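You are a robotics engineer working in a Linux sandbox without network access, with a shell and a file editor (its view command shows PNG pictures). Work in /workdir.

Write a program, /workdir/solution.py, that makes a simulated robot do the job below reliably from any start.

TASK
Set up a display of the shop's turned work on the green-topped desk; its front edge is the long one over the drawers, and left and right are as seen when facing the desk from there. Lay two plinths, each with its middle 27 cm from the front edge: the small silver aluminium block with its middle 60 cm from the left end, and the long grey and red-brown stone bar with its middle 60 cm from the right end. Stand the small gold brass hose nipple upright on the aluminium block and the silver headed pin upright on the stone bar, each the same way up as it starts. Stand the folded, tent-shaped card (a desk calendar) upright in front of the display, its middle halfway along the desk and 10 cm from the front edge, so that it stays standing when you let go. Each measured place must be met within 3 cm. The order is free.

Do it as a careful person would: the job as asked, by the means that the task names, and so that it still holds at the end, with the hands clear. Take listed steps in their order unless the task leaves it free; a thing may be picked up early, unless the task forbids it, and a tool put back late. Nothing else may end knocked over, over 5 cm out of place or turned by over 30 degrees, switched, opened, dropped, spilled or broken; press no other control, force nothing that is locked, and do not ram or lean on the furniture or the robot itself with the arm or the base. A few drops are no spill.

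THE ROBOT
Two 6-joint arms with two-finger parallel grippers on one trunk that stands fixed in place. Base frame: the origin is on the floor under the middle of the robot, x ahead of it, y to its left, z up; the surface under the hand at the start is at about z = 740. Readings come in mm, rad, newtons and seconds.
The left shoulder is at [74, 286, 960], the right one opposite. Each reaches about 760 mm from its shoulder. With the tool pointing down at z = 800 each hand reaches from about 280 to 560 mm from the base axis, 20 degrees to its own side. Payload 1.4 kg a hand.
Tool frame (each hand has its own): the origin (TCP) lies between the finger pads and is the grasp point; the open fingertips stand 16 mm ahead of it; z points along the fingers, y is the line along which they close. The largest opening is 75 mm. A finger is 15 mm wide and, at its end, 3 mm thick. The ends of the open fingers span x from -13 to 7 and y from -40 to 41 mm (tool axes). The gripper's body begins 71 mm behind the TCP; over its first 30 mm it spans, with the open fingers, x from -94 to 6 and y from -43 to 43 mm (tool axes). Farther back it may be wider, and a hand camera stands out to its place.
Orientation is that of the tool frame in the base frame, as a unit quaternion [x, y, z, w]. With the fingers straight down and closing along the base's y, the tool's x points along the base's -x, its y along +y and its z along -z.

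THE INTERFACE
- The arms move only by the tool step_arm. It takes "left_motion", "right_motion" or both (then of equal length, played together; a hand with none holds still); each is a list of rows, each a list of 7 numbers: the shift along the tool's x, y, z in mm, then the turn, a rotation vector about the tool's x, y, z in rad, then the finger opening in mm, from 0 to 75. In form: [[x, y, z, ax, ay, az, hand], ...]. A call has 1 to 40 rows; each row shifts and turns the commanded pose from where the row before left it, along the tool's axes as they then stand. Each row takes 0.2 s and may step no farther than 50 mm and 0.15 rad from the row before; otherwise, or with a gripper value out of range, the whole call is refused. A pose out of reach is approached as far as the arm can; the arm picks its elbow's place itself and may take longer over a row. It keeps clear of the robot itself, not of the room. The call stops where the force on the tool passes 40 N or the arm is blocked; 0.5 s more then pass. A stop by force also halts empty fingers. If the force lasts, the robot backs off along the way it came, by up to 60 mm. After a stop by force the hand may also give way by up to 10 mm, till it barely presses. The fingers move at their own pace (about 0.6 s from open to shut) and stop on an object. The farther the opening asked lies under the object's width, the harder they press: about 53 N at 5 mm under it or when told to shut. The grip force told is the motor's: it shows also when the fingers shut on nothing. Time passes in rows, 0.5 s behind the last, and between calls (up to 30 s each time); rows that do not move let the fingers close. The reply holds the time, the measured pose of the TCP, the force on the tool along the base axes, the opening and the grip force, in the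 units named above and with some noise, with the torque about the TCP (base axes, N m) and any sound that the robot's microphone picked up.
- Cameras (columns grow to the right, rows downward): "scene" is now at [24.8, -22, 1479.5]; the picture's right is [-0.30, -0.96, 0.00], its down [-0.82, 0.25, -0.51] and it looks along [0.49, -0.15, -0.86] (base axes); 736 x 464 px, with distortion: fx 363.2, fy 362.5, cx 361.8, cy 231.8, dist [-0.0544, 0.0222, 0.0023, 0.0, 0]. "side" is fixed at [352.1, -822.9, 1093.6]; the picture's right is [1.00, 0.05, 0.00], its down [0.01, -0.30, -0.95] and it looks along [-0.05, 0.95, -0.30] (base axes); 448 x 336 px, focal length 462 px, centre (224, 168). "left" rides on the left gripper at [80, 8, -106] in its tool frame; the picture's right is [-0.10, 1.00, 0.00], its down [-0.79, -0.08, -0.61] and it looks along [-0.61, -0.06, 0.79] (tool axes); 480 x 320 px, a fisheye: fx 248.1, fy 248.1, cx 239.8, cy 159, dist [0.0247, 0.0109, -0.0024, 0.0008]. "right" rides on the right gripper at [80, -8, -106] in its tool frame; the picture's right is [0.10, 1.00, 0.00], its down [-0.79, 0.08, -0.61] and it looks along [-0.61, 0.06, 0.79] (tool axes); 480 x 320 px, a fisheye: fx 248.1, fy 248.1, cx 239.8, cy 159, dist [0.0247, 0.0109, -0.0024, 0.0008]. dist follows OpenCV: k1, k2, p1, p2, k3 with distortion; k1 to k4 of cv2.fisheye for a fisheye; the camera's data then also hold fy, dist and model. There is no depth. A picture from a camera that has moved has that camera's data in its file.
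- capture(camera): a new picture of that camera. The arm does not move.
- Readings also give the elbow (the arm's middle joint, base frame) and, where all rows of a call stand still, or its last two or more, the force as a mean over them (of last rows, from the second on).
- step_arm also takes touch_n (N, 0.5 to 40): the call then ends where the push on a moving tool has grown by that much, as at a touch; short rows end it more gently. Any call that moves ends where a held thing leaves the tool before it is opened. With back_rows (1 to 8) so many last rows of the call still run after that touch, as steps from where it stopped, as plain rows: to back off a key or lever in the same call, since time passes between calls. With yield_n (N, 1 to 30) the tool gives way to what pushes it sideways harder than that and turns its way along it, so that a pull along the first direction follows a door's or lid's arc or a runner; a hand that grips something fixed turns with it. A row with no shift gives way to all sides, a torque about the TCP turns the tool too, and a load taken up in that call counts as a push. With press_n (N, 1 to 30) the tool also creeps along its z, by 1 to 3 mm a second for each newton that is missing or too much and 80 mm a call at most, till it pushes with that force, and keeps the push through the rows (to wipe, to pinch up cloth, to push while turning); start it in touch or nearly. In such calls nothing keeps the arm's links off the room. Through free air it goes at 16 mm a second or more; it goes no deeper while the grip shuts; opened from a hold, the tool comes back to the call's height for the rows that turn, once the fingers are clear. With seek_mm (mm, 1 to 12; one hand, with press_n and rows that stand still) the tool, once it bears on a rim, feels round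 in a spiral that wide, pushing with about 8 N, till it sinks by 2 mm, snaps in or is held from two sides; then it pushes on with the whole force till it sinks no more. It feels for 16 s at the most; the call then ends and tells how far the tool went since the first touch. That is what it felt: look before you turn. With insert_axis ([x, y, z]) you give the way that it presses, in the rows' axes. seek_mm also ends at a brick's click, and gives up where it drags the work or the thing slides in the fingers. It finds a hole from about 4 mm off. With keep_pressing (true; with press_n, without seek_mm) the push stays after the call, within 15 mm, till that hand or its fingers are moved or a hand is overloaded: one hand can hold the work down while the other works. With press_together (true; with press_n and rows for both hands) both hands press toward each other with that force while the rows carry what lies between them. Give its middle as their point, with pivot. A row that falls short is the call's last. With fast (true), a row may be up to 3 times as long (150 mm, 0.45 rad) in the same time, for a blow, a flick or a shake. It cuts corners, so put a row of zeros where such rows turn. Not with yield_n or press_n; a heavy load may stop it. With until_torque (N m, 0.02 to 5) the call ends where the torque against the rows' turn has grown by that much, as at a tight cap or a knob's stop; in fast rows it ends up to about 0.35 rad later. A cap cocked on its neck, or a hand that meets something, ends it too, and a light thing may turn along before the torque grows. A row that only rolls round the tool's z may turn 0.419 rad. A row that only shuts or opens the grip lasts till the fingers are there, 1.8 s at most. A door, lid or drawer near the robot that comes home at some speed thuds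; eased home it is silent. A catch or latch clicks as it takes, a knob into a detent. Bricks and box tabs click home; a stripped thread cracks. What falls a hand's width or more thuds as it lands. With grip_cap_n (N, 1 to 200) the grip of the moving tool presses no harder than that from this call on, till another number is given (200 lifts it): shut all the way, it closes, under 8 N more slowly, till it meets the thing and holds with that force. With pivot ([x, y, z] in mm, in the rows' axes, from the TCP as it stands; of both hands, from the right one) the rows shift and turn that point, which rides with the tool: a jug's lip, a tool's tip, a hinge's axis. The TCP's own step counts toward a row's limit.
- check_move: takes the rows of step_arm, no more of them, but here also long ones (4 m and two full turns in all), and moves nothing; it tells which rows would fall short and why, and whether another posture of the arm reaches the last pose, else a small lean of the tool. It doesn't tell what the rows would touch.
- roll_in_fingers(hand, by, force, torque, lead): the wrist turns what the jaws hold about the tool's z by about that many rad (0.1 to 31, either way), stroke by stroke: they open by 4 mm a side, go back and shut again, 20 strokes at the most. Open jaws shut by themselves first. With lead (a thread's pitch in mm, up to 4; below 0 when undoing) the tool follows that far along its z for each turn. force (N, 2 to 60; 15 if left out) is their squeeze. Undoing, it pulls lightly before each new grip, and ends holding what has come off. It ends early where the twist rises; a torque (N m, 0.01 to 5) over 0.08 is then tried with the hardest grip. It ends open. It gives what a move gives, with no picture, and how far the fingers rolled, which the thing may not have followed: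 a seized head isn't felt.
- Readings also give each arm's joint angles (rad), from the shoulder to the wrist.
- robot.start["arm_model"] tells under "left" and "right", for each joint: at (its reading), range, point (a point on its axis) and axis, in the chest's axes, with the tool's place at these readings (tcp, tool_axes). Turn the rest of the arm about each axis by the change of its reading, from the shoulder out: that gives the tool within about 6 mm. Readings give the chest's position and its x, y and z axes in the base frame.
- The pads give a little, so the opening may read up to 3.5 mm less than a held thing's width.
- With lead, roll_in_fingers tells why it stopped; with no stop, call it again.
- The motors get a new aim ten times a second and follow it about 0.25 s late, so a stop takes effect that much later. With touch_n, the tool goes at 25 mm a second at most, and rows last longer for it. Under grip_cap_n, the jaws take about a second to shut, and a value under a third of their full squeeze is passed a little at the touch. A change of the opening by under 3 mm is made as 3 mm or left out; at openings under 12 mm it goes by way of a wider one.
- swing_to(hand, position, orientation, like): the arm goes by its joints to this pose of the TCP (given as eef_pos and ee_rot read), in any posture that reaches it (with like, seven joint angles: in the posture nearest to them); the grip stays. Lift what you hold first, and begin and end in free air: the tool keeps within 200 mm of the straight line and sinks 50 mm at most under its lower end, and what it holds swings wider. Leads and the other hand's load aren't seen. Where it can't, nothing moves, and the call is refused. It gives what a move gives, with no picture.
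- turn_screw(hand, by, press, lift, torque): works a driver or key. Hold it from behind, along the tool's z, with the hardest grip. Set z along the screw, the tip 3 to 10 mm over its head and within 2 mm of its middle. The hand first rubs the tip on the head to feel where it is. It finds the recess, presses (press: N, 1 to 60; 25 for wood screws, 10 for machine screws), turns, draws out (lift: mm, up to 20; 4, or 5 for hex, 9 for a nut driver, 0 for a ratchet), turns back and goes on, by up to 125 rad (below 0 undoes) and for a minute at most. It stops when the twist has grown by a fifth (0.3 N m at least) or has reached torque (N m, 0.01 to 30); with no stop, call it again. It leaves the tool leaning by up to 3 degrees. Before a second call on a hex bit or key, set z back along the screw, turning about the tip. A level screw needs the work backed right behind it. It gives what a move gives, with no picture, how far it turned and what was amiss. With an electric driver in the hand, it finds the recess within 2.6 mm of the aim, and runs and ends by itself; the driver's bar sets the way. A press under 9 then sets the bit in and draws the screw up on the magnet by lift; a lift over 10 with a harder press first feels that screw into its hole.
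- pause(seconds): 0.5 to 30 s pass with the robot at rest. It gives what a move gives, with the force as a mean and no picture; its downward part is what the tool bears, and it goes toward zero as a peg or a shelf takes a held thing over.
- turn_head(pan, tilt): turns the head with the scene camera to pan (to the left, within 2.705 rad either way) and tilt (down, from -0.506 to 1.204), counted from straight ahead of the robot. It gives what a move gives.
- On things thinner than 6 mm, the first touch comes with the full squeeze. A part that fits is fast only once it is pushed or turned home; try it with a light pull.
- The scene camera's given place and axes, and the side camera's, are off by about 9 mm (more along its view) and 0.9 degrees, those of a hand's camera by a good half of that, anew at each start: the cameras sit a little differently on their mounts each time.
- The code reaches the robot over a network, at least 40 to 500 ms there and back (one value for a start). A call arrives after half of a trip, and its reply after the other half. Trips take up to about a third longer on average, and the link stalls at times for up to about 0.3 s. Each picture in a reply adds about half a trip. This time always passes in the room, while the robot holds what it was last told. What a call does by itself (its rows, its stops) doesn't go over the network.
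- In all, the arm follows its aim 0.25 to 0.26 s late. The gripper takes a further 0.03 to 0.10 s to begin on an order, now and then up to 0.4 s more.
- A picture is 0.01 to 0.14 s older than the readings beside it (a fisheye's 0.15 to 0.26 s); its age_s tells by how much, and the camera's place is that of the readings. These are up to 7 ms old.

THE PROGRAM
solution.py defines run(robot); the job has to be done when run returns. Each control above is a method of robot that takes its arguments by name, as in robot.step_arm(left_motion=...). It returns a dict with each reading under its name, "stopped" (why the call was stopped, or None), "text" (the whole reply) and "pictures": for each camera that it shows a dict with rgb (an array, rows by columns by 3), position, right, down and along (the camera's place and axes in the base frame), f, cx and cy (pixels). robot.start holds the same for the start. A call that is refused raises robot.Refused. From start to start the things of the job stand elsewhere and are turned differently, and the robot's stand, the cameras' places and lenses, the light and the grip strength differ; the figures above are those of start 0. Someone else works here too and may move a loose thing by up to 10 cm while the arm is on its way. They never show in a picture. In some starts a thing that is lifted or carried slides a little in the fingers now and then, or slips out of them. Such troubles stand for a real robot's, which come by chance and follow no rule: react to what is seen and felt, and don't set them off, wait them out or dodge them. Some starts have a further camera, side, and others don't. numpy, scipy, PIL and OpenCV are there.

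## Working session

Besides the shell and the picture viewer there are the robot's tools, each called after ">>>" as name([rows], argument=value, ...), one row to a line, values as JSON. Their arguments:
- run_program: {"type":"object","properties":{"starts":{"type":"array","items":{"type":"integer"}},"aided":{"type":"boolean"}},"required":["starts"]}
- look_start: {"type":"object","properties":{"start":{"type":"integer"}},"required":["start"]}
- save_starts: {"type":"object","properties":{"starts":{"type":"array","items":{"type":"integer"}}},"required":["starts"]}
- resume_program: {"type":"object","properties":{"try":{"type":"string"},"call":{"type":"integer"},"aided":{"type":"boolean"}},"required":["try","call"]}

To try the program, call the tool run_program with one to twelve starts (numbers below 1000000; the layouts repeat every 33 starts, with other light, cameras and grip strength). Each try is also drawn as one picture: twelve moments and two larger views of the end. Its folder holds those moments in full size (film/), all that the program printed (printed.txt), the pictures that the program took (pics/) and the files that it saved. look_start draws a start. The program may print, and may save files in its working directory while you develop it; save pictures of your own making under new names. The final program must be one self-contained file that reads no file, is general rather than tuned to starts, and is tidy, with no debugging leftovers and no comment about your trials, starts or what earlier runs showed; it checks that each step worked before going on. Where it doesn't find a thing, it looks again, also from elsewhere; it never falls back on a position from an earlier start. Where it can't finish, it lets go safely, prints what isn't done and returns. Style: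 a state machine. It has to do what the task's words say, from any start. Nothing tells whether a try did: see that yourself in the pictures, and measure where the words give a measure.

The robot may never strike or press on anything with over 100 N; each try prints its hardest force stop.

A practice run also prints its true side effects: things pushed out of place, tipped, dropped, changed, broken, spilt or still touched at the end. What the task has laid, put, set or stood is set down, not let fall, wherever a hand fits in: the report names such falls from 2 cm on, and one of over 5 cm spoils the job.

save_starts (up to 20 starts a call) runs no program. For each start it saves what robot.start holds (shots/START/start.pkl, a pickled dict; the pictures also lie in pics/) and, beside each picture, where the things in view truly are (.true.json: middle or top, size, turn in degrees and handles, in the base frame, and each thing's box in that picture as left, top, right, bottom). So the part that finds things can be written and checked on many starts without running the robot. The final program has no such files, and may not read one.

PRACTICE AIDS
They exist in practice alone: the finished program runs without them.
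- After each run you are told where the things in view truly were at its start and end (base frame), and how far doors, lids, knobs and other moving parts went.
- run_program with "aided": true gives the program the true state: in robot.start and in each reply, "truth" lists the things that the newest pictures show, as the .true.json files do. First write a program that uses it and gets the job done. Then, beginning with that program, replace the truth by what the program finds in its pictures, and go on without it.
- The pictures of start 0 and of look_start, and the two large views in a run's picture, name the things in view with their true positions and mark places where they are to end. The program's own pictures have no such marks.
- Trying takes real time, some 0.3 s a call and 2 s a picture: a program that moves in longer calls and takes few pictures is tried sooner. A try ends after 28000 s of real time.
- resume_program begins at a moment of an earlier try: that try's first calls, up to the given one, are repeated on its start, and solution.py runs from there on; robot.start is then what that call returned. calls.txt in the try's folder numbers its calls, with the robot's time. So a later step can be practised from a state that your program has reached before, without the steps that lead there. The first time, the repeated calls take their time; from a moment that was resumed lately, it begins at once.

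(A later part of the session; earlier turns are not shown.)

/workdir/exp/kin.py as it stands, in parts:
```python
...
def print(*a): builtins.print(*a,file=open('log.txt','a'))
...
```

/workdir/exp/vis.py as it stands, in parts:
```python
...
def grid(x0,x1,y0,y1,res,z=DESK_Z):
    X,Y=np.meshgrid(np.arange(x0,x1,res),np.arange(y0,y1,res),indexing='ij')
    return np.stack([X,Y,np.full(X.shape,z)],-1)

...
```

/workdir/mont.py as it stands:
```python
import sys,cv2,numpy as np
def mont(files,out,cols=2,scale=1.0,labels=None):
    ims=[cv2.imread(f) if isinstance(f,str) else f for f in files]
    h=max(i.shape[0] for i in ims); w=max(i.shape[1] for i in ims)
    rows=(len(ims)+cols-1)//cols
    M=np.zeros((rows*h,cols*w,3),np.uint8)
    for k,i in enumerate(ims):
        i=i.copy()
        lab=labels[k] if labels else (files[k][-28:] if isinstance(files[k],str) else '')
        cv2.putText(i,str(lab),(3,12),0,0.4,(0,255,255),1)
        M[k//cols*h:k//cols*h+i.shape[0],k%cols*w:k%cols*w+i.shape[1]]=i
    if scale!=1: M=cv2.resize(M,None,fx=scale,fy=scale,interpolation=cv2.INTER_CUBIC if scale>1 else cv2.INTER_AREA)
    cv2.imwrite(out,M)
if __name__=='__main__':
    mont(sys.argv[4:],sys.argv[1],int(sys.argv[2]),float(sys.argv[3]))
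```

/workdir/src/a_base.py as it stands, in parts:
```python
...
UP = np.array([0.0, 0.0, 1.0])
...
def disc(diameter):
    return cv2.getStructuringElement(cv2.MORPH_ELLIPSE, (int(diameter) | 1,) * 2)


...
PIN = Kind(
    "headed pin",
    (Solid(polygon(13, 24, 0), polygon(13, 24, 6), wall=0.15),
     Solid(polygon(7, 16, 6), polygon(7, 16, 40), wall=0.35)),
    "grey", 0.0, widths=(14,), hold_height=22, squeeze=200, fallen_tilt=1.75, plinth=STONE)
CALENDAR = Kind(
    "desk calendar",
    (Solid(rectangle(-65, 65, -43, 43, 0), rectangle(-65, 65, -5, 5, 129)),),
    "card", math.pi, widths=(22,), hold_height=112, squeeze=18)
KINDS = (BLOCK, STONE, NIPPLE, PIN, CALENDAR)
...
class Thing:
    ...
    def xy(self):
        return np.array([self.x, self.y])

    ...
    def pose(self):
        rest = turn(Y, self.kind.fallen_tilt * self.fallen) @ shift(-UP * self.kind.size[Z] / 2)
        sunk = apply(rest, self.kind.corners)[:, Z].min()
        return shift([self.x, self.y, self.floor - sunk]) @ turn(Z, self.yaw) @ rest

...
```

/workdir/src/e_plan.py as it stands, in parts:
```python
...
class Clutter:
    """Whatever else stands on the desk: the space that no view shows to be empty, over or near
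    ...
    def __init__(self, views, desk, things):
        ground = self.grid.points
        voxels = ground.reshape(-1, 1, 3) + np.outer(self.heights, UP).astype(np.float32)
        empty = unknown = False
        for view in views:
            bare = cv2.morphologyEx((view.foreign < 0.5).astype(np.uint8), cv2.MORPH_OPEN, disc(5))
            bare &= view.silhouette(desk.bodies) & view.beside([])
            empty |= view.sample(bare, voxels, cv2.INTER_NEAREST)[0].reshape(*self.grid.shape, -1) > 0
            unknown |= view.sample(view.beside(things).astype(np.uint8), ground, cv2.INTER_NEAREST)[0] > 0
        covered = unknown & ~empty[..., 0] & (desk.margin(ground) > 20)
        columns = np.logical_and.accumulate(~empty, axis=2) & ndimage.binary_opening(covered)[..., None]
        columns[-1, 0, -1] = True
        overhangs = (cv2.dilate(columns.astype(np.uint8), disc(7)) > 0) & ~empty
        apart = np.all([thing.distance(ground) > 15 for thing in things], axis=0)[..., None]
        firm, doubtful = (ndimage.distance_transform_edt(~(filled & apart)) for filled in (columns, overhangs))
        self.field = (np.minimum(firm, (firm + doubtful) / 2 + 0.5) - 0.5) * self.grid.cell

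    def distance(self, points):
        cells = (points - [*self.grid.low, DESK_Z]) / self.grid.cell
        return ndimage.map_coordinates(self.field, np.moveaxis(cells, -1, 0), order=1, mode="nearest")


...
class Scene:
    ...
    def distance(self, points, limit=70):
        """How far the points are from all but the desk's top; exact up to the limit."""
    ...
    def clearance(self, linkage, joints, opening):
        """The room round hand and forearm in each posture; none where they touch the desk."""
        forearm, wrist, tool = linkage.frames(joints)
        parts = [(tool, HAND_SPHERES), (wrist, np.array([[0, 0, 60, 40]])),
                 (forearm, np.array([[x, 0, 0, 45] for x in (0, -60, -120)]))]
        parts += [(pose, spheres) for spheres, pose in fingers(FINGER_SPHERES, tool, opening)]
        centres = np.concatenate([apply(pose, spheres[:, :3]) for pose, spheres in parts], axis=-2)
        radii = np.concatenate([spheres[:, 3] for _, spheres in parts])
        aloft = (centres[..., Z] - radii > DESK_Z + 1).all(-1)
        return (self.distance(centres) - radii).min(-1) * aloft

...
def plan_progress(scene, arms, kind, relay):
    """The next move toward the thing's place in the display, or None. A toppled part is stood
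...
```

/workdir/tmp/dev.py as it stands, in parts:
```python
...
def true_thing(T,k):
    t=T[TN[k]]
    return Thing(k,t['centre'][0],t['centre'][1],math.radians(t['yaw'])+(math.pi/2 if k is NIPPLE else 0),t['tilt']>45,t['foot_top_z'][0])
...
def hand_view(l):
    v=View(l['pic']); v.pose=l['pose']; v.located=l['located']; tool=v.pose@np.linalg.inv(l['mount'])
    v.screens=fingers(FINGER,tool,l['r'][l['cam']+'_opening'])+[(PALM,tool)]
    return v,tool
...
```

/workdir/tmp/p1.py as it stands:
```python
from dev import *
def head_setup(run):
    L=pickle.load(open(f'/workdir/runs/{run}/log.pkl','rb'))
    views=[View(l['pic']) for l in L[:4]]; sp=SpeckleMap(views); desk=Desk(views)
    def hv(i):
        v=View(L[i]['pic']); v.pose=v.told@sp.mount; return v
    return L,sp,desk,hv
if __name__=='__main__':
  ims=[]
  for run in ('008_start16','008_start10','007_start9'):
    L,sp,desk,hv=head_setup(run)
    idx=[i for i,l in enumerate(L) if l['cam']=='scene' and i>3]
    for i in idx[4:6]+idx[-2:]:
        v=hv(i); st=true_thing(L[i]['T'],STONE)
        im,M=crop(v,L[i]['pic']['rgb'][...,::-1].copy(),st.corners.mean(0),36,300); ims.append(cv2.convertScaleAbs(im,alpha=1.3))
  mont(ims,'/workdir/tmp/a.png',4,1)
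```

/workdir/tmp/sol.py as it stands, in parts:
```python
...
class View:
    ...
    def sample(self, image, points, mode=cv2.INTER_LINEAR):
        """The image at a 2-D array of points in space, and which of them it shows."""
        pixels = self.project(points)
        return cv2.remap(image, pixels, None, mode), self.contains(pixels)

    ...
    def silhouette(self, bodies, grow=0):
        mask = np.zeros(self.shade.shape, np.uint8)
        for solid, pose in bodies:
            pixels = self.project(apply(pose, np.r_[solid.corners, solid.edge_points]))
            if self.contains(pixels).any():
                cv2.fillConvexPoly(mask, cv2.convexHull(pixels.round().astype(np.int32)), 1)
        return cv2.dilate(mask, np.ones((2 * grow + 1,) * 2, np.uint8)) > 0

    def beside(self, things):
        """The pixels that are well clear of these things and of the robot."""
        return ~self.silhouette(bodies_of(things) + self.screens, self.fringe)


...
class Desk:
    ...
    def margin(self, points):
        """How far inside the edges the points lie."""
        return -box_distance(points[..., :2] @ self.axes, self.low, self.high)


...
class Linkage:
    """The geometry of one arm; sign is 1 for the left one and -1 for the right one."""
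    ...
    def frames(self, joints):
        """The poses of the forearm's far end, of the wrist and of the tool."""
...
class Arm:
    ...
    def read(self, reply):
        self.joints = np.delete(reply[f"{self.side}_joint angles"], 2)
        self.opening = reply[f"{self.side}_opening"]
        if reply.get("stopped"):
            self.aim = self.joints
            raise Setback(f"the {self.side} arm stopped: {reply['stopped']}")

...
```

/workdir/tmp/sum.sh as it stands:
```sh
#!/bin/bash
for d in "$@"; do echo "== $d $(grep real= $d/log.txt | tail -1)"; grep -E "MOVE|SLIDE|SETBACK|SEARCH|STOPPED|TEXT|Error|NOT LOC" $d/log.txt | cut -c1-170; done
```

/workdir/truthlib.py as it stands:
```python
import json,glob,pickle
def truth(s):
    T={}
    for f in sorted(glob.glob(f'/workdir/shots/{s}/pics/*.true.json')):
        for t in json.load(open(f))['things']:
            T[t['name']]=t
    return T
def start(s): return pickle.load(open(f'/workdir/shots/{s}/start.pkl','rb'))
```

>>> run_program(starts=[31,15,23,8,1,0], aided=true)

```text
start 31: the program ran to its end; ended at 280 s after 186 calls; force stops 0; side effects: none; picture: runs/010_start31/film.png
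truly, at the start (base frame, mm): aluminium block middle [489.0, 26.0, 750.0], turned 18.0 degrees; order desk top top [630.0, 0.0, 740.0], turned -90.0 degrees; oil stone middle [481.0, -241.0, 754.0], turned 90.0 degrees; hose nipple middle [629.0, 108.0, 755.0], turned 7.0 degrees; headed pin middle [715.0, -316.0, 760.0], turned 169.0 degrees; desk calendar middle [504.0, 215.0, 805.0], turned 90.0 degrees; order desk first drawer middle [481.0, 225.0, 623.0], slid to 0.0 (shut 0.0, open 335.0); order desk second drawer middle [481.0, -225.0, 623.0], slid to 0.0 (shut 0.0, open 335.0); mug middle [567.0, -500.0, 787.0], turned -50.0 degrees; hole punch lever middle [450.0, 498.0, 798.0], turned to -0.0 degrees (shut 0.0, open 16.0)
truly, at the end (base frame, mm): aluminium block middle [577.0, 102.0, 750.0], turned -14.0 degrees; order desk top top [630.0, 0.0, 740.0], turned -90.0 degrees; oil stone middle [571.0, -100.0, 754.0], turned 91.0 degrees; hose nipple middle [576.0, 100.0, 775.0], turned 29.0 degrees; headed pin middle [576.0, -97.0, 788.0], turned -149.0 degrees; desk calendar middle [406.0, -2.0, 805.0], turned 90.0 degrees; hole punch lever middle [450.0, 498.0, 798.0], turned to -0.0 degrees (shut 0.0, open 16.0)
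truly, parts that move: order desk first drawer slides from 0 (shut) to 335 (open) mm: 0 at the start, 0 to 0 on the way, 0 at the end; order desk second drawer slides from 0 (shut) to 335 (open) mm: 0 at the start, 0 to 0 on the way, 0 at the end; hole punch lever turns from 0 (shut) to 16 (open) degrees: -0 at the start, -0 to -0 on the way, -0 at the end; desk phone zero key slides from 0 (shut) to 2 (open) mm: -0 at the start, -0 to -0 on the way, -0 at the end; desk phone nine key slides from 0 (shut) to 2 (open) mm: -0 at the start, -0 to -0 on the way, -0 at the end
The display is set up.

start 15: the program ran to its end; ended at 300 s after 192 calls; force stops 0; side effects: none; picture: runs/010_start15/film.png
truly, at the start (base frame, mm): aluminium block middle [412.0, 68.0, 750.0], turned -23.0 degrees; order desk top top [630.0, 0.0, 740.0], turned -90.0 degrees; oil stone middle [415.0, -33.0, 754.0], turned 90.0 degrees; hose nipple middle [499.0, 53.0, 755.0], turned -175.0 degrees; headed pin middle [430.0, -344.0, 760.0], turned 140.0 degrees; desk calendar middle [558.0, 232.0, 805.0], turned 90.0 degrees; order desk second drawer middle [481.0, -225.0, 623.0], slid to 0.0 (shut 0.0, open 335.0); mug middle [497.0, -500.0, 787.0], turned -50.0 degrees; order desk first drawer middle [481.0, 225.0, 623.0], slid to 0.0 (shut 0.0, open 335.0); hole punch lever middle [450.0, 498.0, 798.0], turned to -0.0 degrees (shut 0.0, open 16.0)
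truly, at the end (base frame, mm): aluminium block middle [572.0, 98.0, 750.0], turned -45.0 degrees; order desk top top [630.0, 0.0, 740.0], turned -90.0 degrees; oil stone middle [570.0, -108.0, 754.0], turned 89.0 degrees; hose nipple middle [572.0, 99.0, 775.0], turned -164.0 degrees; headed pin middle [573.0, -105.0, 788.0], turned 154.0 degrees; desk calendar middle [409.0, -5.0, 805.0], turned 91.0 degrees; hole punch lever middle [450.0, 498.0, 798.0], turned to -0.0 degrees (shut 0.0, open 16.0)
truly, parts that move: order desk second drawer slides from 0 (shut) to 335 (open) mm: 0 at the start, 0 to 0 on the way, 0 at the end; order desk first drawer slides from 0 (shut) to 335 (open) mm: 0 at the start, 0 to 0 on the way, 0 at the end; hole punch lever turns from 0 (shut) to 16 (open) degrees: -0 at the start, -0 to -0 on the way, -0 at the end; desk phone zero key slides from 0 (shut) to 2 (open) mm: -0 at the start, -0 to -0 on the way, -0 at the end; desk phone nine key slides from 0 (shut) to 2 (open) mm: -0 at the start, -0 to -0 on the way, -0 at the end
APPROACH: the fingers did not get round the desk calendar
The display is set up.

start 23: the program ran to its end; ended at 261 s after 164 calls; force stops 0; side effects: none; picture: runs/010_start23/film.png
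truly, at the start (base frame, mm): aluminium block middle [249.0, 128.0, 750.0], turned -68.0 degrees; order desk top top [530.0, 0.0, 740.0], turned -90.0 degrees; oil stone middle [230.0, -76.0, 754.0], turned 90.0 degrees; hose nipple middle [359.0, -40.0, 755.0], turned 177.0 degrees; headed pin middle [250.0, -187.0, 760.0], turned -5.0 degrees; desk calendar middle [279.0, 350.0, 805.0], turned 90.0 degrees; mug middle [307.0, -500.0, 787.0], turned -50.0 degrees; order desk first drawer middle [381.0, 225.0, 623.0], slid to 0.0 (shut 0.0, open 335.0); order desk second drawer middle [381.0, -225.0, 623.0], slid to 0.0 (shut 0.0, open 335.0); handset middle [677.0, -416.0, 806.0], turned -103.0 degrees; ring binder middle [680.0, 264.0, 899.0], turned -90.0 degrees; desk phone zero key middle [621.0, -506.0, 778.0], slid to -0.0 (shut 0.0, open 2.0); pen middle [706.0, -175.0, 815.0], turned 29.0 degrees; pencil middle [703.0, -144.0, 829.0], turned -29.0 degrees; desk phone nine key middle [636.0, -529.0, 784.0], slid to -0.0 (shut 0.0, open 2.0); ring binder middle [680.0, 344.0, 899.0], turned -90.0 degrees
truly, at the end (base frame, mm): aluminium block middle [473.0, 101.0, 750.0], turned -90.0 degrees; order desk top top [530.0, 0.0, 740.0], turned -90.0 degrees; oil stone middle [475.0, -98.0, 754.0], turned 90.0 degrees; hose nipple middle [473.0, 101.0, 775.0], turned -178.0 degrees; headed pin middle [472.0, -99.0, 788.0], turned -5.0 degrees; desk calendar middle [304.0, 0.0, 805.0], turned 90.0 degrees; mug middle [307.0, -500.0, 787.0], turned -50.0 degrees; hole punch lever middle [350.0, 498.0, 798.0], turned to -0.0 degrees (shut 0.0, open 16.0); hole punch middle [360.0, 500.0, 759.0], turned -78.0 degrees
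truly, parts that move: order desk first drawer slides from 0 (shut) to 335 (open) mm: 0 at the start, 0 to 0 on the way, 0 at the end; order desk second drawer slides from 0 (shut) to 335 (open) mm: 0 at the start, 0 to 0 on the way, 0 at the end; desk phone zero key slides from 0 (shut) to 2 (open) mm: -0 at the start, -0 to -0 on the way, -0 at the end; desk phone nine key slides from 0 (shut) to 2 (open) mm: -0 at the start, -0 to -0 on the way, -0 at the end; hole punch lever turns from 0 (shut) to 16 (open) degrees: -0 at the start, -0 to -0 on the way, -0 at the end
The display is set up.

start 8: the program ran to its end; ended at 353 s after 183 calls; force stops 0; side effects: none; picture: runs/010_start8/film.png
truly, at the start (base frame, mm): aluminium block middle [267.0, 20.0, 750.0], turned 111.0 degrees; order desk top top [530.0, 0.0, 740.0], turned -90.0 degrees; oil stone middle [283.0, -165.0, 754.0], turned 90.0 degrees; hose nipple middle [336.0, -121.0, 755.0], turned 115.0 degrees; headed pin middle [544.0, -324.0, 760.0], turned -48.0 degrees; desk calendar middle [412.0, 256.0, 805.0], turned 90.0 degrees; order desk second drawer middle [381.0, -225.0, 623.0], slid to 0.0 (shut 0.0, open 335.0); order desk first drawer middle [381.0, 225.0, 623.0], slid to 0.0 (shut 0.0, open 335.0); ring binder middle [680.0, 264.0, 899.0], turned -90.0 degrees; pencil middle [703.0, -144.0, 829.0], turned -29.0 degrees; pen middle [706.0, -175.0, 815.0], turned 29.0 degrees; mug middle [360.0, -601.0, 787.0], turned -50.0 degrees; pen middle [729.0, -188.0, 815.0], turned 91.0 degrees; handset middle [677.0, -416.0, 806.0], turned -103.0 degrees; hole punch lever middle [350.0, 498.0, 798.0], turned to -0.0 degrees (shut 0.0, open 16.0); ring binder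 middle [680.0, 344.0, 899.0], turned -90.0 degrees
truly, at the end (base frame, mm): aluminium block middle [471.0, 103.0, 750.0], turned 91.0 degrees; order desk top top [530.0, 0.0, 740.0], turned -90.0 degrees; oil stone middle [477.0, -100.0, 754.0], turned 91.0 degrees; hose nipple middle [470.0, 102.0, 775.0], turned 101.0 degrees; headed pin middle [544.0, -324.0, 760.0], turned -48.0 degrees; desk calendar middle [302.0, 0.0, 805.0], turned 90.0 degrees; hole punch lever middle [350.0, 498.0, 798.0], turned to -0.0 degrees (shut 0.0, open 16.0); mug middle [360.0, -601.0, 787.0], turned -50.0 degrees; hole punch middle [360.0, 500.0, 759.0], turned -78.0 degrees
truly, parts that move: order desk second drawer slides from 0 (shut) to 335 (open) mm: 0 at the start, 0 to 0 on the way, 0 at the end; order desk first drawer slides from 0 (shut) to 335 (open) mm: 0 at the start, 0 to 0 on the way, 0 at the end; hole punch lever turns from 0 (shut) to 16 (open) degrees: -0 at the start, -0 to -0 on the way, -0 at the end; desk phone zero key slides from 0 (shut) to 2 (open) mm: -0 at the start, -0 to -0 on the way, -0 at the end; desk phone nine key slides from 0 (shut) to 2 (open) mm: -0 at the start, -0 to -0 on the way, -0 at the end
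Not seen in its place: headed pin

start 1: the program ran to its end; ended at 348 s after 215 calls; force stops 0; side effects: none; picture: runs/010_start1/film.png
truly, at the start (base frame, mm): aluminium block middle [350.0, 20.0, 750.0], turned -7.0 degrees; order desk top top [530.0, 0.0, 740.0], turned -90.0 degrees; oil stone middle [348.0, -82.0, 754.0], turned 90.0 degrees; hose nipple middle [594.0, -45.0, 755.0], turned 175.0 degrees; headed pin middle [503.0, -391.0, 760.0], turned -15.0 degrees; desk calendar middle [338.0, 341.0, 805.0], turned 90.0 degrees; order desk second drawer middle [381.0, -225.0, 623.0], slid to 0.0 (shut 0.0, open 335.0); order desk first drawer middle [381.0, 225.0, 623.0], slid to 0.0 (shut 0.0, open 335.0); pencil middle [703.0, -144.0, 829.0], turned -29.0 degrees; pen middle [706.0, -175.0, 815.0], turned 29.0 degrees; pen middle [729.0, -188.0, 815.0], turned 91.0 degrees; mug middle [447.0, -500.0, 787.0], turned -50.0 degrees; marker pen middle [733.0, -143.0, 811.0], turned 17.0 degrees; ring binder middle [680.0, 264.0, 899.0], turned -90.0 degrees; pen pot middle [731.0, -160.0, 789.0], turned -90.0 degrees; pen middle [755.0, -146.0, 815.0], turned -152.0 degrees
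truly, at the end (base frame, mm): aluminium block middle [470.0, 100.0, 750.0], turned -91.0 degrees; order desk top top [530.0, 0.0, 740.0], turned -90.0 degrees; oil stone middle [470.0, -100.0, 754.0], turned 89.0 degrees; hose nipple middle [472.0, 101.0, 775.0], turned -180.0 degrees; headed pin middle [467.0, -100.0, 788.0], turned 0.0 degrees; desk calendar middle [308.0, 0.0, 805.0], turned 90.0 degrees; hole punch lever middle [350.0, 498.0, 798.0], turned to -0.0 degrees (shut 0.0, open 16.0); hole punch middle [360.0, 500.0, 759.0], turned -78.0 degrees; mug middle [447.0, -500.0, 787.0], turned -50.0 degrees
truly, parts that move: order desk second drawer slides from 0 (shut) to 335 (open) mm: 0 at the start, 0 to 0 on the way, 0 at the end; order desk first drawer slides from 0 (shut) to 335 (open) mm: 0 at the start, 0 to 0 on the way, 0 at the end; hole punch lever turns from 0 (shut) to 16 (open) degrees: -0 at the start, -0 to -0 on the way, -0 at the end; desk phone zero key slides from 0 (shut) to 2 (open) mm: -0 at the start, -0 to -0 on the way, -0 at the end; desk phone nine key slides from 0 (shut) to 2 (open) mm: -0 at the start, -0 to -0 on the way, -0 at the end
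CARRY: the left arm stopped: stopped in row 6 (left hand): the held thing left the tool; the commanded pose is now the measured one
CARRY: the left arm stopped: stopped in row 7 (left hand): the held thing left the tool; the commanded pose is now the measured one
The display is set up.

start 0: the program ran to its end; ended at 368 s after 233 calls; force stops 0; side effects: none; picture: runs/010_start0/film.png
truly, at the start (base frame, mm): aluminium block middle [343.0, -46.0, 750.0], turned 51.0 degrees; order desk top top [630.0, -50.0, 740.0], turned -90.0 degrees; oil stone middle [339.0, -253.0, 754.0], turned 90.0 degrees; hose nipple middle [541.0, -12.0, 755.0], turned 141.0 degrees; headed pin middle [470.0, -321.0, 760.0], turned 93.0 degrees; desk calendar middle [362.0, 91.0, 805.0], turned 90.0 degrees; mug middle [408.0, -550.0, 787.0], turned -50.0 degrees; order desk second drawer middle [481.0, -275.0, 623.0], slid to 0.0 (shut 0.0, open 335.0); order desk first drawer middle [481.0, 175.0, 623.0], slid to 0.0 (shut 0.0, open 335.0)
truly, at the end (base frame, mm): aluminium block middle [582.0, 54.0, 750.0], turned 59.0 degrees; order desk top top [630.0, -50.0, 740.0], turned -90.0 degrees; oil stone middle [568.0, -154.0, 754.0], turned 90.0 degrees; hose nipple middle [584.0, 58.0, 775.0], turned 131.0 degrees; headed pin middle [564.0, -153.0, 788.0], turned 77.0 degrees; desk calendar middle [403.0, -48.0, 805.0], turned 90.0 degrees; mug middle [408.0, -550.0, 787.0], turned -50.0 degrees; hole punch lever middle [450.0, 448.0, 798.0], turned to -0.0 degrees (shut 0.0, open 16.0)
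truly, parts that move: order desk second drawer slides from 0 (shut) to 335 (open) mm: 0 at the start, 0 to 0 on the way, 0 at the end; order desk first drawer slides from 0 (shut) to 335 (open) mm: 0 at the start, 0 to 0 on the way, 0 at the end; hole punch lever turns from 0 (shut) to 16 (open) degrees: -0 at the start, -0 to -0 on the way, -0 at the end; desk phone zero key slides from 0 (shut) to 2 (open) mm: -0 at the start, -0 to -0 on the way, -0 at the end; desk phone nine key slides from 0 (shut) to 2 (open) mm: -0 at the start, -0 to -0 on the way, -0 at the end
CARRY: the right arm stopped: stopped in row 11 (right hand): the held thing left the tool; the commanded pose is now the measured one
APPROACH: the fingers did not get round the hose nipple
The display is set up.
```

```bash
cd /workdir; tmp/sum.sh runs/010_*
```

```text
== runs/010_start0 PLAN t=367 real=893
  MOVE bar [ 338. -252.] yaw91 s0.78 err[-0.9  1. ] -> [ 575. -150.] yaw90 right lean-15 op66 cost1.9
    SLIDE 19.5
  MOVE block [343. -47.] yaw52 s0.71 err[-0.3 -1.4] -> [575.  48.] yaw60 right lean46 op64 cost2.6
      STOPPED stopped in row 11 (right hand): the held thing left the tool; the commanded pose is now the measured one
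  SETBACK the right arm stopped: stopped in row 11 (right hand): the held thing left the tool; the commanded pose is now the measured one
  MOVE block [460.  -7.] yaw59 s0.69 err[-0.8 -1. ] -> [575.  48.] yaw60 right lean36 op64 cost2.3
  MOVE nipple [541. -13.] yaw-11 s0.85 err[ 0.3 -0.7] -> [582.  54.] yaw345 left lean24 op42 cost1.3
  SETBACK the fingers did not get round the hose nipple
  MOVE nipple [542. -13.] yaw-19 s0.85 err[ 1.  -0.7] -> [582.  54.] yaw330 right lean36 op42 cost1.6
  MOVE pin [ 469. -323.] yaw0 s0.58 err[-1.2 -1.7] -> [ 567. -154.] yaw345 right lean0 op40 cost1.5
  MOVE calendar [363.  91.] yaw-90 s0.74 err[ 1.2 -0.4] -> [405. -51.] yaw270 right lean12 op48 cost0.8
== runs/010_start1 PLAN t=348 real=850
  MOVE bar [347. -80.] yaw-90 s0.74 err[-0.7  2. ] -> [475. -98.] yaw270 right lean0 op66 cost1.4
  MOVE block [349.  20.] yaw-7 s0.73 err[-0.7  0. ] -> [475. 100.] yaw270 left lean0 op64 cost1.6
      STOPPED stopped in row 6 (left hand): the held thing left the tool; the commanded pose is now the measured one
  SETBACK the left arm stopped: stopped in row 6 (left hand): the held thing left the tool; the commanded pose is now the measured one
  MOVE block [366.  32.] yaw-17 s0.72 err[0.  0.1] -> [475. 100.] yaw270 left lean0 op74 cost2.0
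  MOVE nipple [594. -45.] yaw3 s0.85 err[-0.1  0.3] -> [470. 101.] yaw15 right lean36 op42 cost1.6
    SLIDE 7.5
  MOVE pin [ 501. -390.] yaw0 s0.62 err[-1.6  1. ] -> [470. -98.] yaw15 right lean-15 op40 cost1.4
  MOVE calendar [339. 342.] yaw-90 s0.54 err[0.7 0.7] -> [305.   1.] yaw270 left lean0 op48 cost0.9
      STOPPED stopped in row 7 (left hand): the held thing left the tool; the commanded pose is now the measured one
  SETBACK the left arm stopped: stopped in row 7 (left hand): the held thing left the tool; the commanded pose is now the measured one
  MOVE calendar [332. 308.] yaw-89 s0.76 err[0.9 0.9] -> [305.   1.] yaw270 left lean-15 op48 cost2.0
== runs/010_start15 PLAN t=300 real=729
  MOVE bar [415. -33.] yaw-90 s0.81 err[-0.4  0.3] -> [ 575. -100.] yaw270 right lean36 op66 cost2.3
    SLIDE 16.5
  MOVE block [412.  69.] yaw-24 s0.77 err[0.  1.3] -> [575.  99.] yaw315 left lean-15 op74 cost3.0
  MOVE nipple [499.  53.] yaw19 s0.95 err[ 0.3 -0.3] -> [572.  97.] yaw30 left lean24 op42 cost1.3
  MOVE pin [ 428. -344.] yaw0 s0.54 err[-2.  0.] -> [ 570. -107.] yaw15 right lean24 op40 cost1.6
  MOVE calendar [560. 232.] yaw91 s0.63 err[1.9 0.3] -> [405.  -0.] yaw90 left lean12 op48 cost1.2
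  SETBACK the fingers did not get round the desk calendar
  MOVE calendar [559. 232.] yaw91 s0.75 err[1.2 0.3] -> [405.  -0.] yaw90 left lean36 op48 cost2.8
== runs/010_start23 PLAN t=261 real=619
  MOVE block [249. 128.] yaw-69 s0.81 err[0.3 0. ] -> [476. 101.] yaw270 left lean0 op64 cost1.4
  MOVE nipple [359. -40.] yaw-19 s0.92 err[0.3 0. ] -> [474. 102.] yaw345 left lean0 op42 cost0.9
  MOVE bar [229. -75.] yaw89 s0.71 err[-0.8  1.4] -> [476. -99.] yaw90 right lean0 op54 cost3.8
  MOVE pin [ 249. -186.] yaw0 s0.58 err[-0.7  0.9] -> [475. -98.] yaw0 right lean0 op40 cost1.3
  MOVE calendar [281. 350.] yaw-90 s0.62 err[1.6 0. ] -> [306.   0.] yaw270 left lean0 op48 cost0.9
== runs/010_start31 PLAN t=280 real=701
  MOVE bar [ 481. -239.] yaw91 s0.74 err[-0.3  1.7] -> [576. -99.] yaw90 right lean-15 op66 cost2.1
    SLIDE 6.0
    SLIDE 6.0
  MOVE block [489.  26.] yaw17 s0.70 err[0.3 0. ] -> [576. 100.] yaw345 left lean24 op64 cost3.6
  MOVE nipple [631. 109.] yaw7 s0.87 err[1.6 0.7] -> [578. 102.] yaw30 left lean36 op42 cost1.8
  MOVE calendar [506. 216.] yaw90 s0.76 err[2.4 0.7] -> [406.   0.] yaw90 left lean0 op48 cost0.9
  MOVE pin [ 715. -313.] yaw0 s0.55 err[0.3 2.7] -> [572. -99.] yaw45 right lean46 op28 cost6.2
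    SLIDE 4.5
== runs/010_start8 PLAN t=353 real=802
  MOVE block [267.  19.] yaw-67 s0.79 err[ 0.3 -0.7] -> [475.  99.] yaw270 left lean0 op64 cost1.4
  MOVE nipple [ 336. -121.] yaw-30 s0.93 err[ 0.  -0.3] -> [471. 103.] yaw315 left lean0 op42 cost1.0
  MOVE bar [ 283. -165.] yaw90 s0.73 err[-0.4  0.3] -> [ 476. -100.] yaw90 left lean36 op66 cost2.1
  MOVE calendar [414. 256.] yaw90 s0.78 err[ 2.1 -0. ] -> [306.  -1.] yaw90 left lean0 op48 cost0.9
SEARCH t=249 real=570
```

```bash
cd /workdir && grep STOCK runs/010_start8/log.txt | awk -F'|' '{print NR, $4}'; for s in 0 1 15 31; do echo "-- $s"; grep -v drive runs/010_start$s/log.txt | grep -B2 SLIDE | grep -v "^--" | cut -c1-140; done; echo; grep -B12 "did not get round" runs/010_start0/log.txt runs/010_start15/log.txt -h | cut -c1-130; grep -h -B5 -A6 "STOPPED" runs/010_start1/log.txt | cut -c1-130
```

```text
1  pin [ 543. -325.] yaw0 s0.63 err[-0.7 -0.7] 
2  pin [ 544. -325.] yaw0 s0.64 err[ 0.  -1.4] 
3  pin [ 543. -325.] yaw0 s0.64 err[-0.7 -1.4] 
4  pin [ 543. -325.] yaw0 s0.63 err[-0.7 -0.7] 
5  pin [ 544. -325.] yaw0 s0.63 err[ 0.  -1.4] 
6  pin [ 544. -325.] yaw0 s0.63 err[ 0.  -1.4] 
-- 0
      TRUE oil stone [381.0, -237.0, 754.0] yaw 90.0 tilt 0 [740.0, 768.0]
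    look 10 ok [ 383. -234.  778.] op 39.6 mount [0.3 1.9 2.6] held err(world) [ -0.6  -2.3 -14.7]
    SLIDE 19.5
-- 1
      TRUE hose nipple [591.0, -49.0, 768.0] yaw 174.0 tilt 2 [752.0, 783.0]
    look 34 ok [587. -51. 784.] op 16.3 mount [ 2.  -2.8 -2.2] held err(world) [ 0.  -0.1 -2.3]
    SLIDE 7.5
-- 15
      TRUE oil stone [525.0, -76.0, 754.0] yaw 90.0 tilt 0 [740.0, 768.0]
    look 10 ok [527. -77. 776.] op 39.3 mount [2.7 0.5 5. ] held err(world) [ -1.6  -3.4 -15.2]
    SLIDE 16.5
-- 31
      TRUE oil stone [537.0, -149.0, 763.0] yaw 91.0 tilt 3 [746.0, 780.0]
    look 10 ok [ 539. -149.  774.] op 40.0 mount [ 2.  -3.5 -4.4] held err(world) [-0.4 -0.9 -0.6]
    SLIDE 6.0
      TRUE oil stone [581.0, -101.0, 767.0] yaw 91.0 tilt 3 [750.0, 784.0]
    look 11 ok [ 582. -100.  783.] op 39.7 mount [ 2.  -3.5 -4.4] held err(world) [-1.3 -0.4 -0.6]
    SLIDE 6.0
      TRUE headed pin [712.0, -316.0, 775.0] yaw 169.0 tilt 1 [755.0, 795.0]
    look 46 ok [ 709. -314.  786.] op 12.7 mount [ 2.  -3.6 -4.5] held err(world) [-1.5  0.5 -4.8]
    SLIDE 4.5

    fit 3 nipple [542. -13.] yaw-11 s0.83 err[ 1.  -0.7]
        drive [531.6 -15.9 768.9] lag [-6.8 -6.3  7.4] F [-8.2, 5.7, 1.9] op 42.0
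        drive miss [-7.2 -4.8 -1.2]
    look 35 ok [531. -18. 769.] op 42.0 mount [ 6.3 -1.3 -8. ] 
    fit 1 nipple [542. -13.] yaw-11 s0.82 err[ 1.  -1.4]
    fit 3 nipple [542. -13.] yaw-11 s0.84 err[ 1.  -0.7]
        drive [534.8 -16.9 769.1] lag [-4.  -8.6  8.7] F [1.0, -1.7, 1.2] op 42.0
        drive miss [-3.9 -6.  -0.9]
        drive [532.7 -15.1 768. ] lag [-4.9 -7.3  6.1] F [-5.5, 3.4, 0.2] op 42.0
        drive miss [-5.9 -4.1 -2.1]
        drive [535.  -16.7 766.9] lag [-4.4 -7.6  4. ] F [0.5, -0.5, 0.0] op 42.0
        drive miss [-3.7 -5.7 -3.1]
  SETBACK the fingers did not get round the hose nipple
--
    fit 3 calendar [559. 231.] yaw90 s0.82 err[ 1.2 -1.1]
        drive [578.1 229.5 897.7] lag [19.8 -2.5 41.9] F [-11.5, 1.2, 5.0] op 47.8
        drive miss [18.9 -3.9 39.1]
    look 45 ok [579. 231. 899.] op 47.8 mount [ 6.1  3.4 -7. ] 
    fit 1 calendar [560. 232.] yaw90 s0.85 err[ 1.9 -0.4]
    fit 3 calendar [559. 231.] yaw90 s0.85 err[ 1.2 -1. ]
        drive [578.2 225.4 891.9] lag [22.7 -9.3 40.7] F [3.6, -1.7, 7.6] op 47.8
        drive miss [19.1 -8.1 33.1]
        drive [577.5 224.8 891.8] lag [ 22.4 -11.5  42.8] F [-11.0, -0.5, 6.4] op 47.8
        drive miss [18.4 -8.7 33.1]
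        drive [577.7 224.8 892.1] lag [ 22.5 -11.6  43.1] F [-6.5, -1.6, 7.0] op 47.8
        drive miss [18.6 -8.7 33.3]
  SETBACK the fingers did not get round the desk calendar
      TRUE aluminium block [347.0, 22.0, 762.0] yaw -7.0 tilt 1 [751.0, 773.0]
        drive [346.7  21.6 773.9] lag [ -2.7   5.  -10.4] F [1.9, -2.3, -4.3] op 37.2
        drive miss [-1.6  1.5 -3.2]
    look 18 ok [347.  22. 773.] op 37.2 mount [ 1.4 -1.3 -1.2] held err(world) [-0.9 -0.   0.4]
      TRUE aluminium block [366.0, 32.0, 750.0] yaw -18.0 tilt 0 [740.0, 760.0]
      STOPPED stopped in row 6 (left hand): the held thing left the tool; the commanded pose is now the measured one
  SETBACK the left arm stopped: stopped in row 6 (left hand): the held thing left the tool; the commanded pose is now the measured
RECOVER t=100 real=199
WITHDRAW t=100 real=199
        drive [376.2  41.9 848.8] lag [-2.9  3.4 -7.6] F [0.3, -0.9, -1.9] op 0.0
        drive miss [-2.1  1.6  0.3]
        drive [376.4  42.9 847.8] lag [-0.5  0.6 -1.9] F [2.0, -2.3, -0.2] op 0.0
--
      TRUE desk calendar [337.0, 341.0, 820.0] yaw 90.0 tilt 1 [754.0, 885.0]
        drive [336.8 343.4 874.4] lag [-3.9  0.1 -5.6] F [0.7, 0.3, -2.9] op 21.5
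        drive miss [-1.3  0.1 -0.6]
    look 53 ok [337. 344. 874.] op 21.5 mount [ 1.6 -1.2 -1. ] held err(world) [ 0.5 -1.3  0.5]
      TRUE desk calendar [331.0, 307.0, 805.0] yaw 91.0 tilt 0 [740.0, 870.0]
      STOPPED stopped in row 7 (left hand): the held thing left the tool; the commanded pose is now the measured one
  SETBACK the left arm stopped: stopped in row 7 (left hand): the held thing left the tool; the commanded pose is now the measured
RECOVER t=283 real=659
        drive [331.7 258.7 875. ] lag [-0.2  0.  -0.5] F [-0.2, 0.6, 0.1] op 11.6
        drive miss [-0.2  0.  -0.5]
        drive [332.3 258.9 873.4] lag [ 2.5 -0.5 27.7] F [-1.6, -2.8, 21.3] op 11.6
        drive miss [ 0.4  0.2 24.3]
```

```bash
cd /workdir/tmp && cat > s4.py <<'E'
from p1 import *
np.set_printoptions(precision=3)
for run in ('010_start15','010_start0'):
    D=pickle.load(open(f'/workdir/runs/{run}/drives.pkl','rb'))
    for side,tag,aim,j in D:
        if tag=='approach' and np.abs(aim-j).max()>0.03:
            lk=Linkage(1 if side=='left' else -1); f,w,t=lk.frames(j)
            print(run,side,'q',j,'aim-q',aim-j,'fore',f[:3,3].round(),'wrist',w[:3,3].round(),'tool',t[:3,3].round())
E
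python s4.py; ls ../runs/010_start15/film ../runs/010_start15/ | head -40; python - <<'E'
import sys,pickle; sys.path[:0]=['/workdir']
from mont import *
ims=[]
for run,idx in (('010_start15',(42,44,45)),('010_start0',(32,34,35))):
    L=pickle.load(open(f'/workdir/runs/{run}/log.pkl','rb'))
    for i in idx:
        a=L[i]['pic']['rgb'][...,::-1]
        ims.append(a[:320,60:540].copy() if L[i]['cam']=='scene' else a.copy())
mont(ims,'/workdir/tmp/a.png',3,1)
E
```

```text
010_start15 left q [ 0.157  0.997  0.674  1.316  1.375 -1.421] aim-q [-0.     0.069  0.027  0.032 -0.005  0.001] fore [ 545.  223. 1138.] wrist [ 557.  221. 1065.] tool [578. 228. 895.]
010_start15 left q [ 0.171  1.016  0.667  1.318  1.386 -1.421] aim-q [-0.011  0.065  0.031  0.043 -0.001  0.002] fore [ 547.  216. 1131.] wrist [ 558.  214. 1058.] tool [577. 223. 887.]
010_start15 left q [ 0.171  1.019  0.661  1.325  1.382 -1.422] aim-q [-0.018  0.067  0.037  0.036 -0.008  0.004] fore [ 548.  216. 1131.] wrist [ 558.  214. 1058.] tool [576. 223. 887.]
010_start15 left q [ 0.171  1.019  0.66   1.325  1.382 -1.421] aim-q [-0.018  0.067  0.038  0.036 -0.008  0.003] fore [ 548.  216. 1132.] wrist [ 558.  214. 1058.] tool [576. 223. 887.]
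010_start15 left q [ 0.007  1.031  0.723  1.377  0.955 -1.581] aim-q [ 0.01   0.048  0.014 -0.026 -0.003 -0.001] fore [ 558.  297. 1110.] wrist [ 559.  297. 1036.] tool [561. 236. 875.]
010_start0 left q [0.628 0.995 0.927 0.745 1.667 0.091] aim-q [-0.009  0.036 -0.035  0.019  0.    -0.008] fore [ 458.   11. 1076.] wrist [ 486.   -9. 1010.] tool [522. -21. 842.]
../runs/010_start15/:
calls.txt
drives.pkl
film
film.png
log.pkl
log.txt
pics
printed.txt
solution.py

../runs/010_start15/film:
00_0s.png
01_15s.png
02_39s.png
03_63s.png
04_81s.png
05_108s.png
06_138s.png
07_170s.png
08_202s.png
09_228s.png
10_274s.png
11_300s.png
```

View /workdir/tmp/a.png

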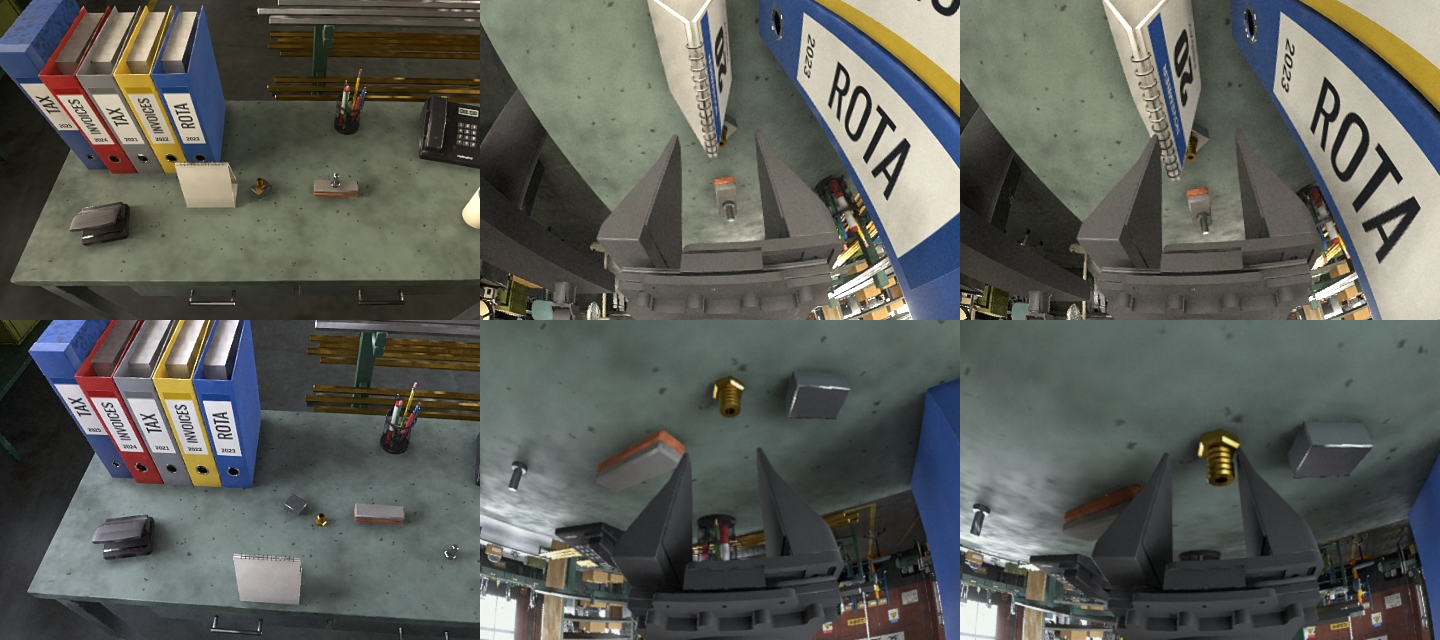

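```bash
cd /workdir; grep -B22 "did not get round" runs/010_start15/log.txt | head -12 | cut -c1-130; grep -A34 "lean36 op48" runs/010_start15/log.txt | cut -c1-130;  grep -B22 "did not get round" runs/010_start0/log.txt | head -10 | cut -c1-130; cd tmp; cat > s4.py <<'E'
from p1 import *
np.set_printoptions(precision=3)
D=pickle.load(open(f'/workdir/runs/010_start15/drives.pkl','rb'))
i=[i for i,(side,tag,aim,j) in enumerate(D) if tag=='approach' and np.abs(aim-j).max()>0.03][0]
for side,tag,aim,j in D[i-2:i+1]: print(aim,j)
E
python s4.py
```

```text
PLAN t=215 real=485
  MOVE calendar [560. 232.] yaw91 s0.63 err[1.9 0.3] -> [405.  -0.] yaw90 left lean12 op48 cost1.2
APPROACH t=215 real=486
        drive [560.5 241.2 959.2] lag [0.6 0.6 3.2] F [4.6, -0.4, 1.8] op 47.8
        drive miss [ 0.7 -0.9  1. ]
    look 43 ok [562. 242. 962.] op 47.8 mount [ 6.2  3.4 -7.1] 
        drive [560.6 243.1 931.3] lag [ 0.4 -1.1  5.1] F [1.7, -0.2, 1.7] op 47.8
        drive miss [0.9 1.1 3. ]
    look 44 ok [561. 241. 932.] op 47.8 mount [ 6.2  3.4 -7. ] 
    fit 1 calendar [559. 230.] yaw90 s0.85 err[ 1.2 -2. ]
    fit 3 calendar [559. 231.] yaw90 s0.82 err[ 1.2 -1.1]
        drive [578.1 229.5 897.7] lag [19.8 -2.5 41.9] F [-11.5, 1.2, 5.0] op 47.8
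  MOVE calendar [559. 232.] yaw91 s0.75 err[1.2 0.3] -> [405.  -0.] yaw90 left lean36 op48 cost2.8
APPROACH t=246 real=570
        drive [499.6 265.4 948.8] lag [-1.6  2.5  2. ] F [-4.8, -1.4, -1.3] op 47.8
        drive miss [ 0.6  1.6 -4.9]
    look 49 ok [500. 268. 951.] op 47.8 mount [ 6.1  3.4 -6.9] 
        drive [556.5 260.4 921.3] lag [-0.8  2.1  4.3] F [-13.1, -1.0, -2.6] op 47.8
        drive miss [-2.4  1.6 -2.4]
    look 50 ok [557. 261. 920.] op 47.8 mount [ 6.1  3.4 -6.9] 
    fit 1 calendar [560. 234.] yaw89 s0.77 err[1.9 2.2]
    fit 3 calendar [561. 232.] yaw89 s0.76 err[2.6 0.3]
        drive [560.8 240.8 877.3] lag [ 2.3  5.4 26.4] F [-1.5, 1.1, 4.6] op 47.8
        drive miss [ 0.1  3.6 20.2]
    look 51 ok [562. 241. 880.] op 47.8 mount [ 6.1  3.4 -6.9] 
    fit 1 calendar [559. 239.] yaw89 s0.78 err[1.2 7.4]
    fit 3 calendar [560. 237.] yaw89 s0.76 err[1.9 4.6]
        drive [560.1 240.3 856. ] lag [1.6 1.  8.9] F [6.3, 1.5, 2.1] op 47.8
        drive miss [ 0.1 -1.3 -1.1]
GRASP t=264 real=614
        drive [560.7 240.8 854.5] lag [1.1 1.  1.4] F [-2.2, 0.5, 0.4] op 47.8
        drive [559.7 240.8 854.6] lag [0.1 1.  1.4] F [0.6, 0.6, 0.8] op 28.1
        drive [559.7 240.8 854.6] lag [0.1 1.  1.4] F [0.0, 0.1, -0.5] op 28.1
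CARRY t=269 real=626
      TRUE desk calendar [556.0, 232.0, 819.0] yaw 90.0 tilt 1 [754.0, 885.0]
        drive [557.7 242.8 867.9] lag [-1.9 -1.  -1.7] F [-7.8, -0.4, -3.0] op 28.1
        drive miss [-2.4  1.2 -5.2]
      TRUE desk calendar [553.0, 232.0, 823.0] yaw 90.0 tilt 2 [757.0, 889.0]
        drive [555.  240.3 872.5] lag [-5.3  2.3 -3.1] F [-11.3, -1.1, -2.9] op 28.1
        drive miss [-4.9 -1.2 -0.6]
        drive [555.9 242.8 872.4] lag [-6.5 -0.4 -4.8] F [3.3, -0.2, 0.1] op 28.1
        drive miss [-4.1  1.2 -0.7]
    look 52 ok [556. 240. 870.] op 28.1 mount [ 6.1  3.4 -6.9] held err(world) [-0.6 -3.4  5.4]
      TRUE desk calendar [476.0, 185.0, 820.0] yaw 92.0 tilt 1 [755.0, 886.0]
        drive [478.9 190.9 868.2] lag [-2.4  1.4 -7.5] F [9.0, 0.4, -0.9] op 28.1
        drive miss [-2.  -0.6 -4.9]
      TRUE desk calendar [474.0, 186.0, 822.0] yaw 92.0 tilt 1 [756.0, 888.0]
PLAN t=186 real=399
  MOVE nipple [541. -13.] yaw-11 s0.85 err[ 0.3 -0.7] -> [582.  54.] yaw345 left lean24 op42 cost1.3
APPROACH t=186 real=401
        drive [521.  -11.8 939.5] lag [-4.7 -4.7  4.4] F [-11.5, 9.1, -3.2] op 42.0
        drive miss [-3.9 -7.2 -0.5]
    look 33 ok [518.   0. 937.] op 42.0 mount [ 5.8 -1.1 -6.2] 
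        drive [519.9  -8.6 839.5] lag [-3.3 -4.5 10. ] F [2.0, -1.7, 2.7] op 42.0
        drive miss [-5.1 -4.   1.1]
    look 34 ok [521.  -9. 838.] op 42.0 mount [ 6.3 -1.3 -7.7] 
    fit 1 nipple [542. -13.] yaw-11 s0.83 err[ 1.  -0.7]
[ 0.143  0.813  0.776  1.332  1.377 -1.427] [ 0.145  0.81   0.771  1.333  1.386 -1.419]
[ 0.136  0.886  0.763  1.344  1.369 -1.432] [ 0.141  0.876  0.763  1.342  1.379 -1.428]
[ 0.157  1.066  0.701  1.348  1.37  -1.42 ] [ 0.157  0.997  0.674  1.316  1.375 -1.421]
```

```bash
cd /workdir; python - <<'E'
p='src/e_plan.py'; s=open(p).read()
a=s.index('        empty = unknown = False'); b=s.index('        columns[-1, 0, -1] = True')
s=s[:a]+'''        empty = unknown = False
        for view in views:
            bare = cv2.morphologyEx((view.foreign < 0.5).astype(np.uint8), cv2.MORPH_OPEN, disc(5))
            bare &= view.silhouette(desk.bodies) & view.beside([])
            seen = view.sample(np.dstack([bare, view.beside(things)]), voxels, cv2.INTER_NEAREST)[0] > 0
            seen = seen.reshape(*self.grid.shape, -1, 2)
            empty, unknown = empty | seen[..., 0], unknown | seen[..., 1]
        columns = np.logical_and.accumulate(~empty, axis=2)
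        covered = (columns & unknown).any(2) & (desk.margin(ground) > 20)
        columns &= ndimage.binary_opening(covered)[..., None]
'''+s[b:]
s=s.replace("[[0, 0, 60, 40]]","[[0, 0, 48, 40]]")
open(p,'w').write(s)
E
cd tmp; cat > s5.py <<'E'
from p1 import *
from truthlib import truth
class FakeArm:
    def __init__(s,side): s.side=side; s.linkage=Linkage(1 if side=='left' else -1)
arms=[FakeArm('left'),FakeArm('right')]
def hmap(cl,things):
    occ=cl.field<0; h=(occ*cl.heights).max(2)+occ.any(2)*20
    soft=(cl.field<12); hs=(soft*cl.heights).max(2)+soft.any(2)*20
    im=cv2.applyColorMap((h/420*255).astype(np.uint8),cv2.COLORMAP_TURBO); im[(h==0)&(hs>0)]=90
    for t in things: im[t.distance(cl.grid.points+UP*3)<3]=255
    return cv2.resize(im[::-1,::-1][10:,25:-25],None,fx=4,fy=4,interpolation=0)
def desc(m):
    if not m: return 'None'
    P=m.thing.pose@m.grip.pose
    return f"{m.grip.arm.side} lean{np.degrees(np.arcsin(-P[2,0])):.0f} head{np.degrees(np.arctan2(-P[1,0],-P[0,0])):.0f} op{m.grip.opening} -> {m.rest.xy.round()} cost{m.cost:.1f}"
if __name__=='__main__':
  ims=[]
  for run,kind in (('010_start8',PIN),('010_start15',CALENDAR),('010_start31',PIN),('008_start16',PIN)):
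    L,sp,desk,hv=head_setup(run)
    idx=[i for i,l in enumerate(L) if l['cam']=='scene' and i>3]; i=idx[8]
    vs=[hv(i),hv(i+1)]; th={k:true_thing(L[i]['T'],k) for k in KINDS}
    hands=[hand_view(l)[0] for l in L if l['tag']=='search' and l['located']][:12]
    for views in ([vs,vs+hands] if hands else [vs]):
        cl=Clutter(views,desk,th.values()); sc=Scene(desk,cl,th,[]); ims.append(hmap(cl,th.values()))
        print(run,len(views),desc(plan_progress(sc,arms,kind,False)),'|',desc(plan_progress(sc,arms,kind,True)))
  mont(ims,'/workdir/tmp/a.png',2,1)
  for n,t in truth(8).items():
    if 'phone' in n or 'hand' in n or 'pot' in n: print(n,{k:v for k,v in t.items() if k in('centre','size','yaw')})
E
python s5.py
```

```text
010_start8 2 right lean0 head42 op40 -> [ 477. -100.] cost1.3 | right lean0 head42 op40 -> [ 477. -100.] cost1.3
010_start8 14 right lean0 head42 op40 -> [ 477. -100.] cost1.3 | right lean0 head42 op40 -> [ 477. -100.] cost1.3
010_start15 2 None | None
010_start31 2 right lean46 head-26 op28 -> [ 571. -100.] cost7.2 | right lean46 head-26 op28 -> [ 571. -100.] cost7.2
008_start16 2 right lean46 head-53 op40 -> [ 521. -149.] cost4.4 | right lean46 head-53 op40 -> [ 521. -149.] cost4.4
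008_start16 14 right lean36 head-8 op40 -> [ 521. -149.] cost2.0 | right lean36 head-8 op40 -> [ 521. -149.] cost2.0
handset {'centre': [677.0, -416.0, 806.0], 'size': [46.0, 179.0, 38.0], 'yaw': -103.0}
```

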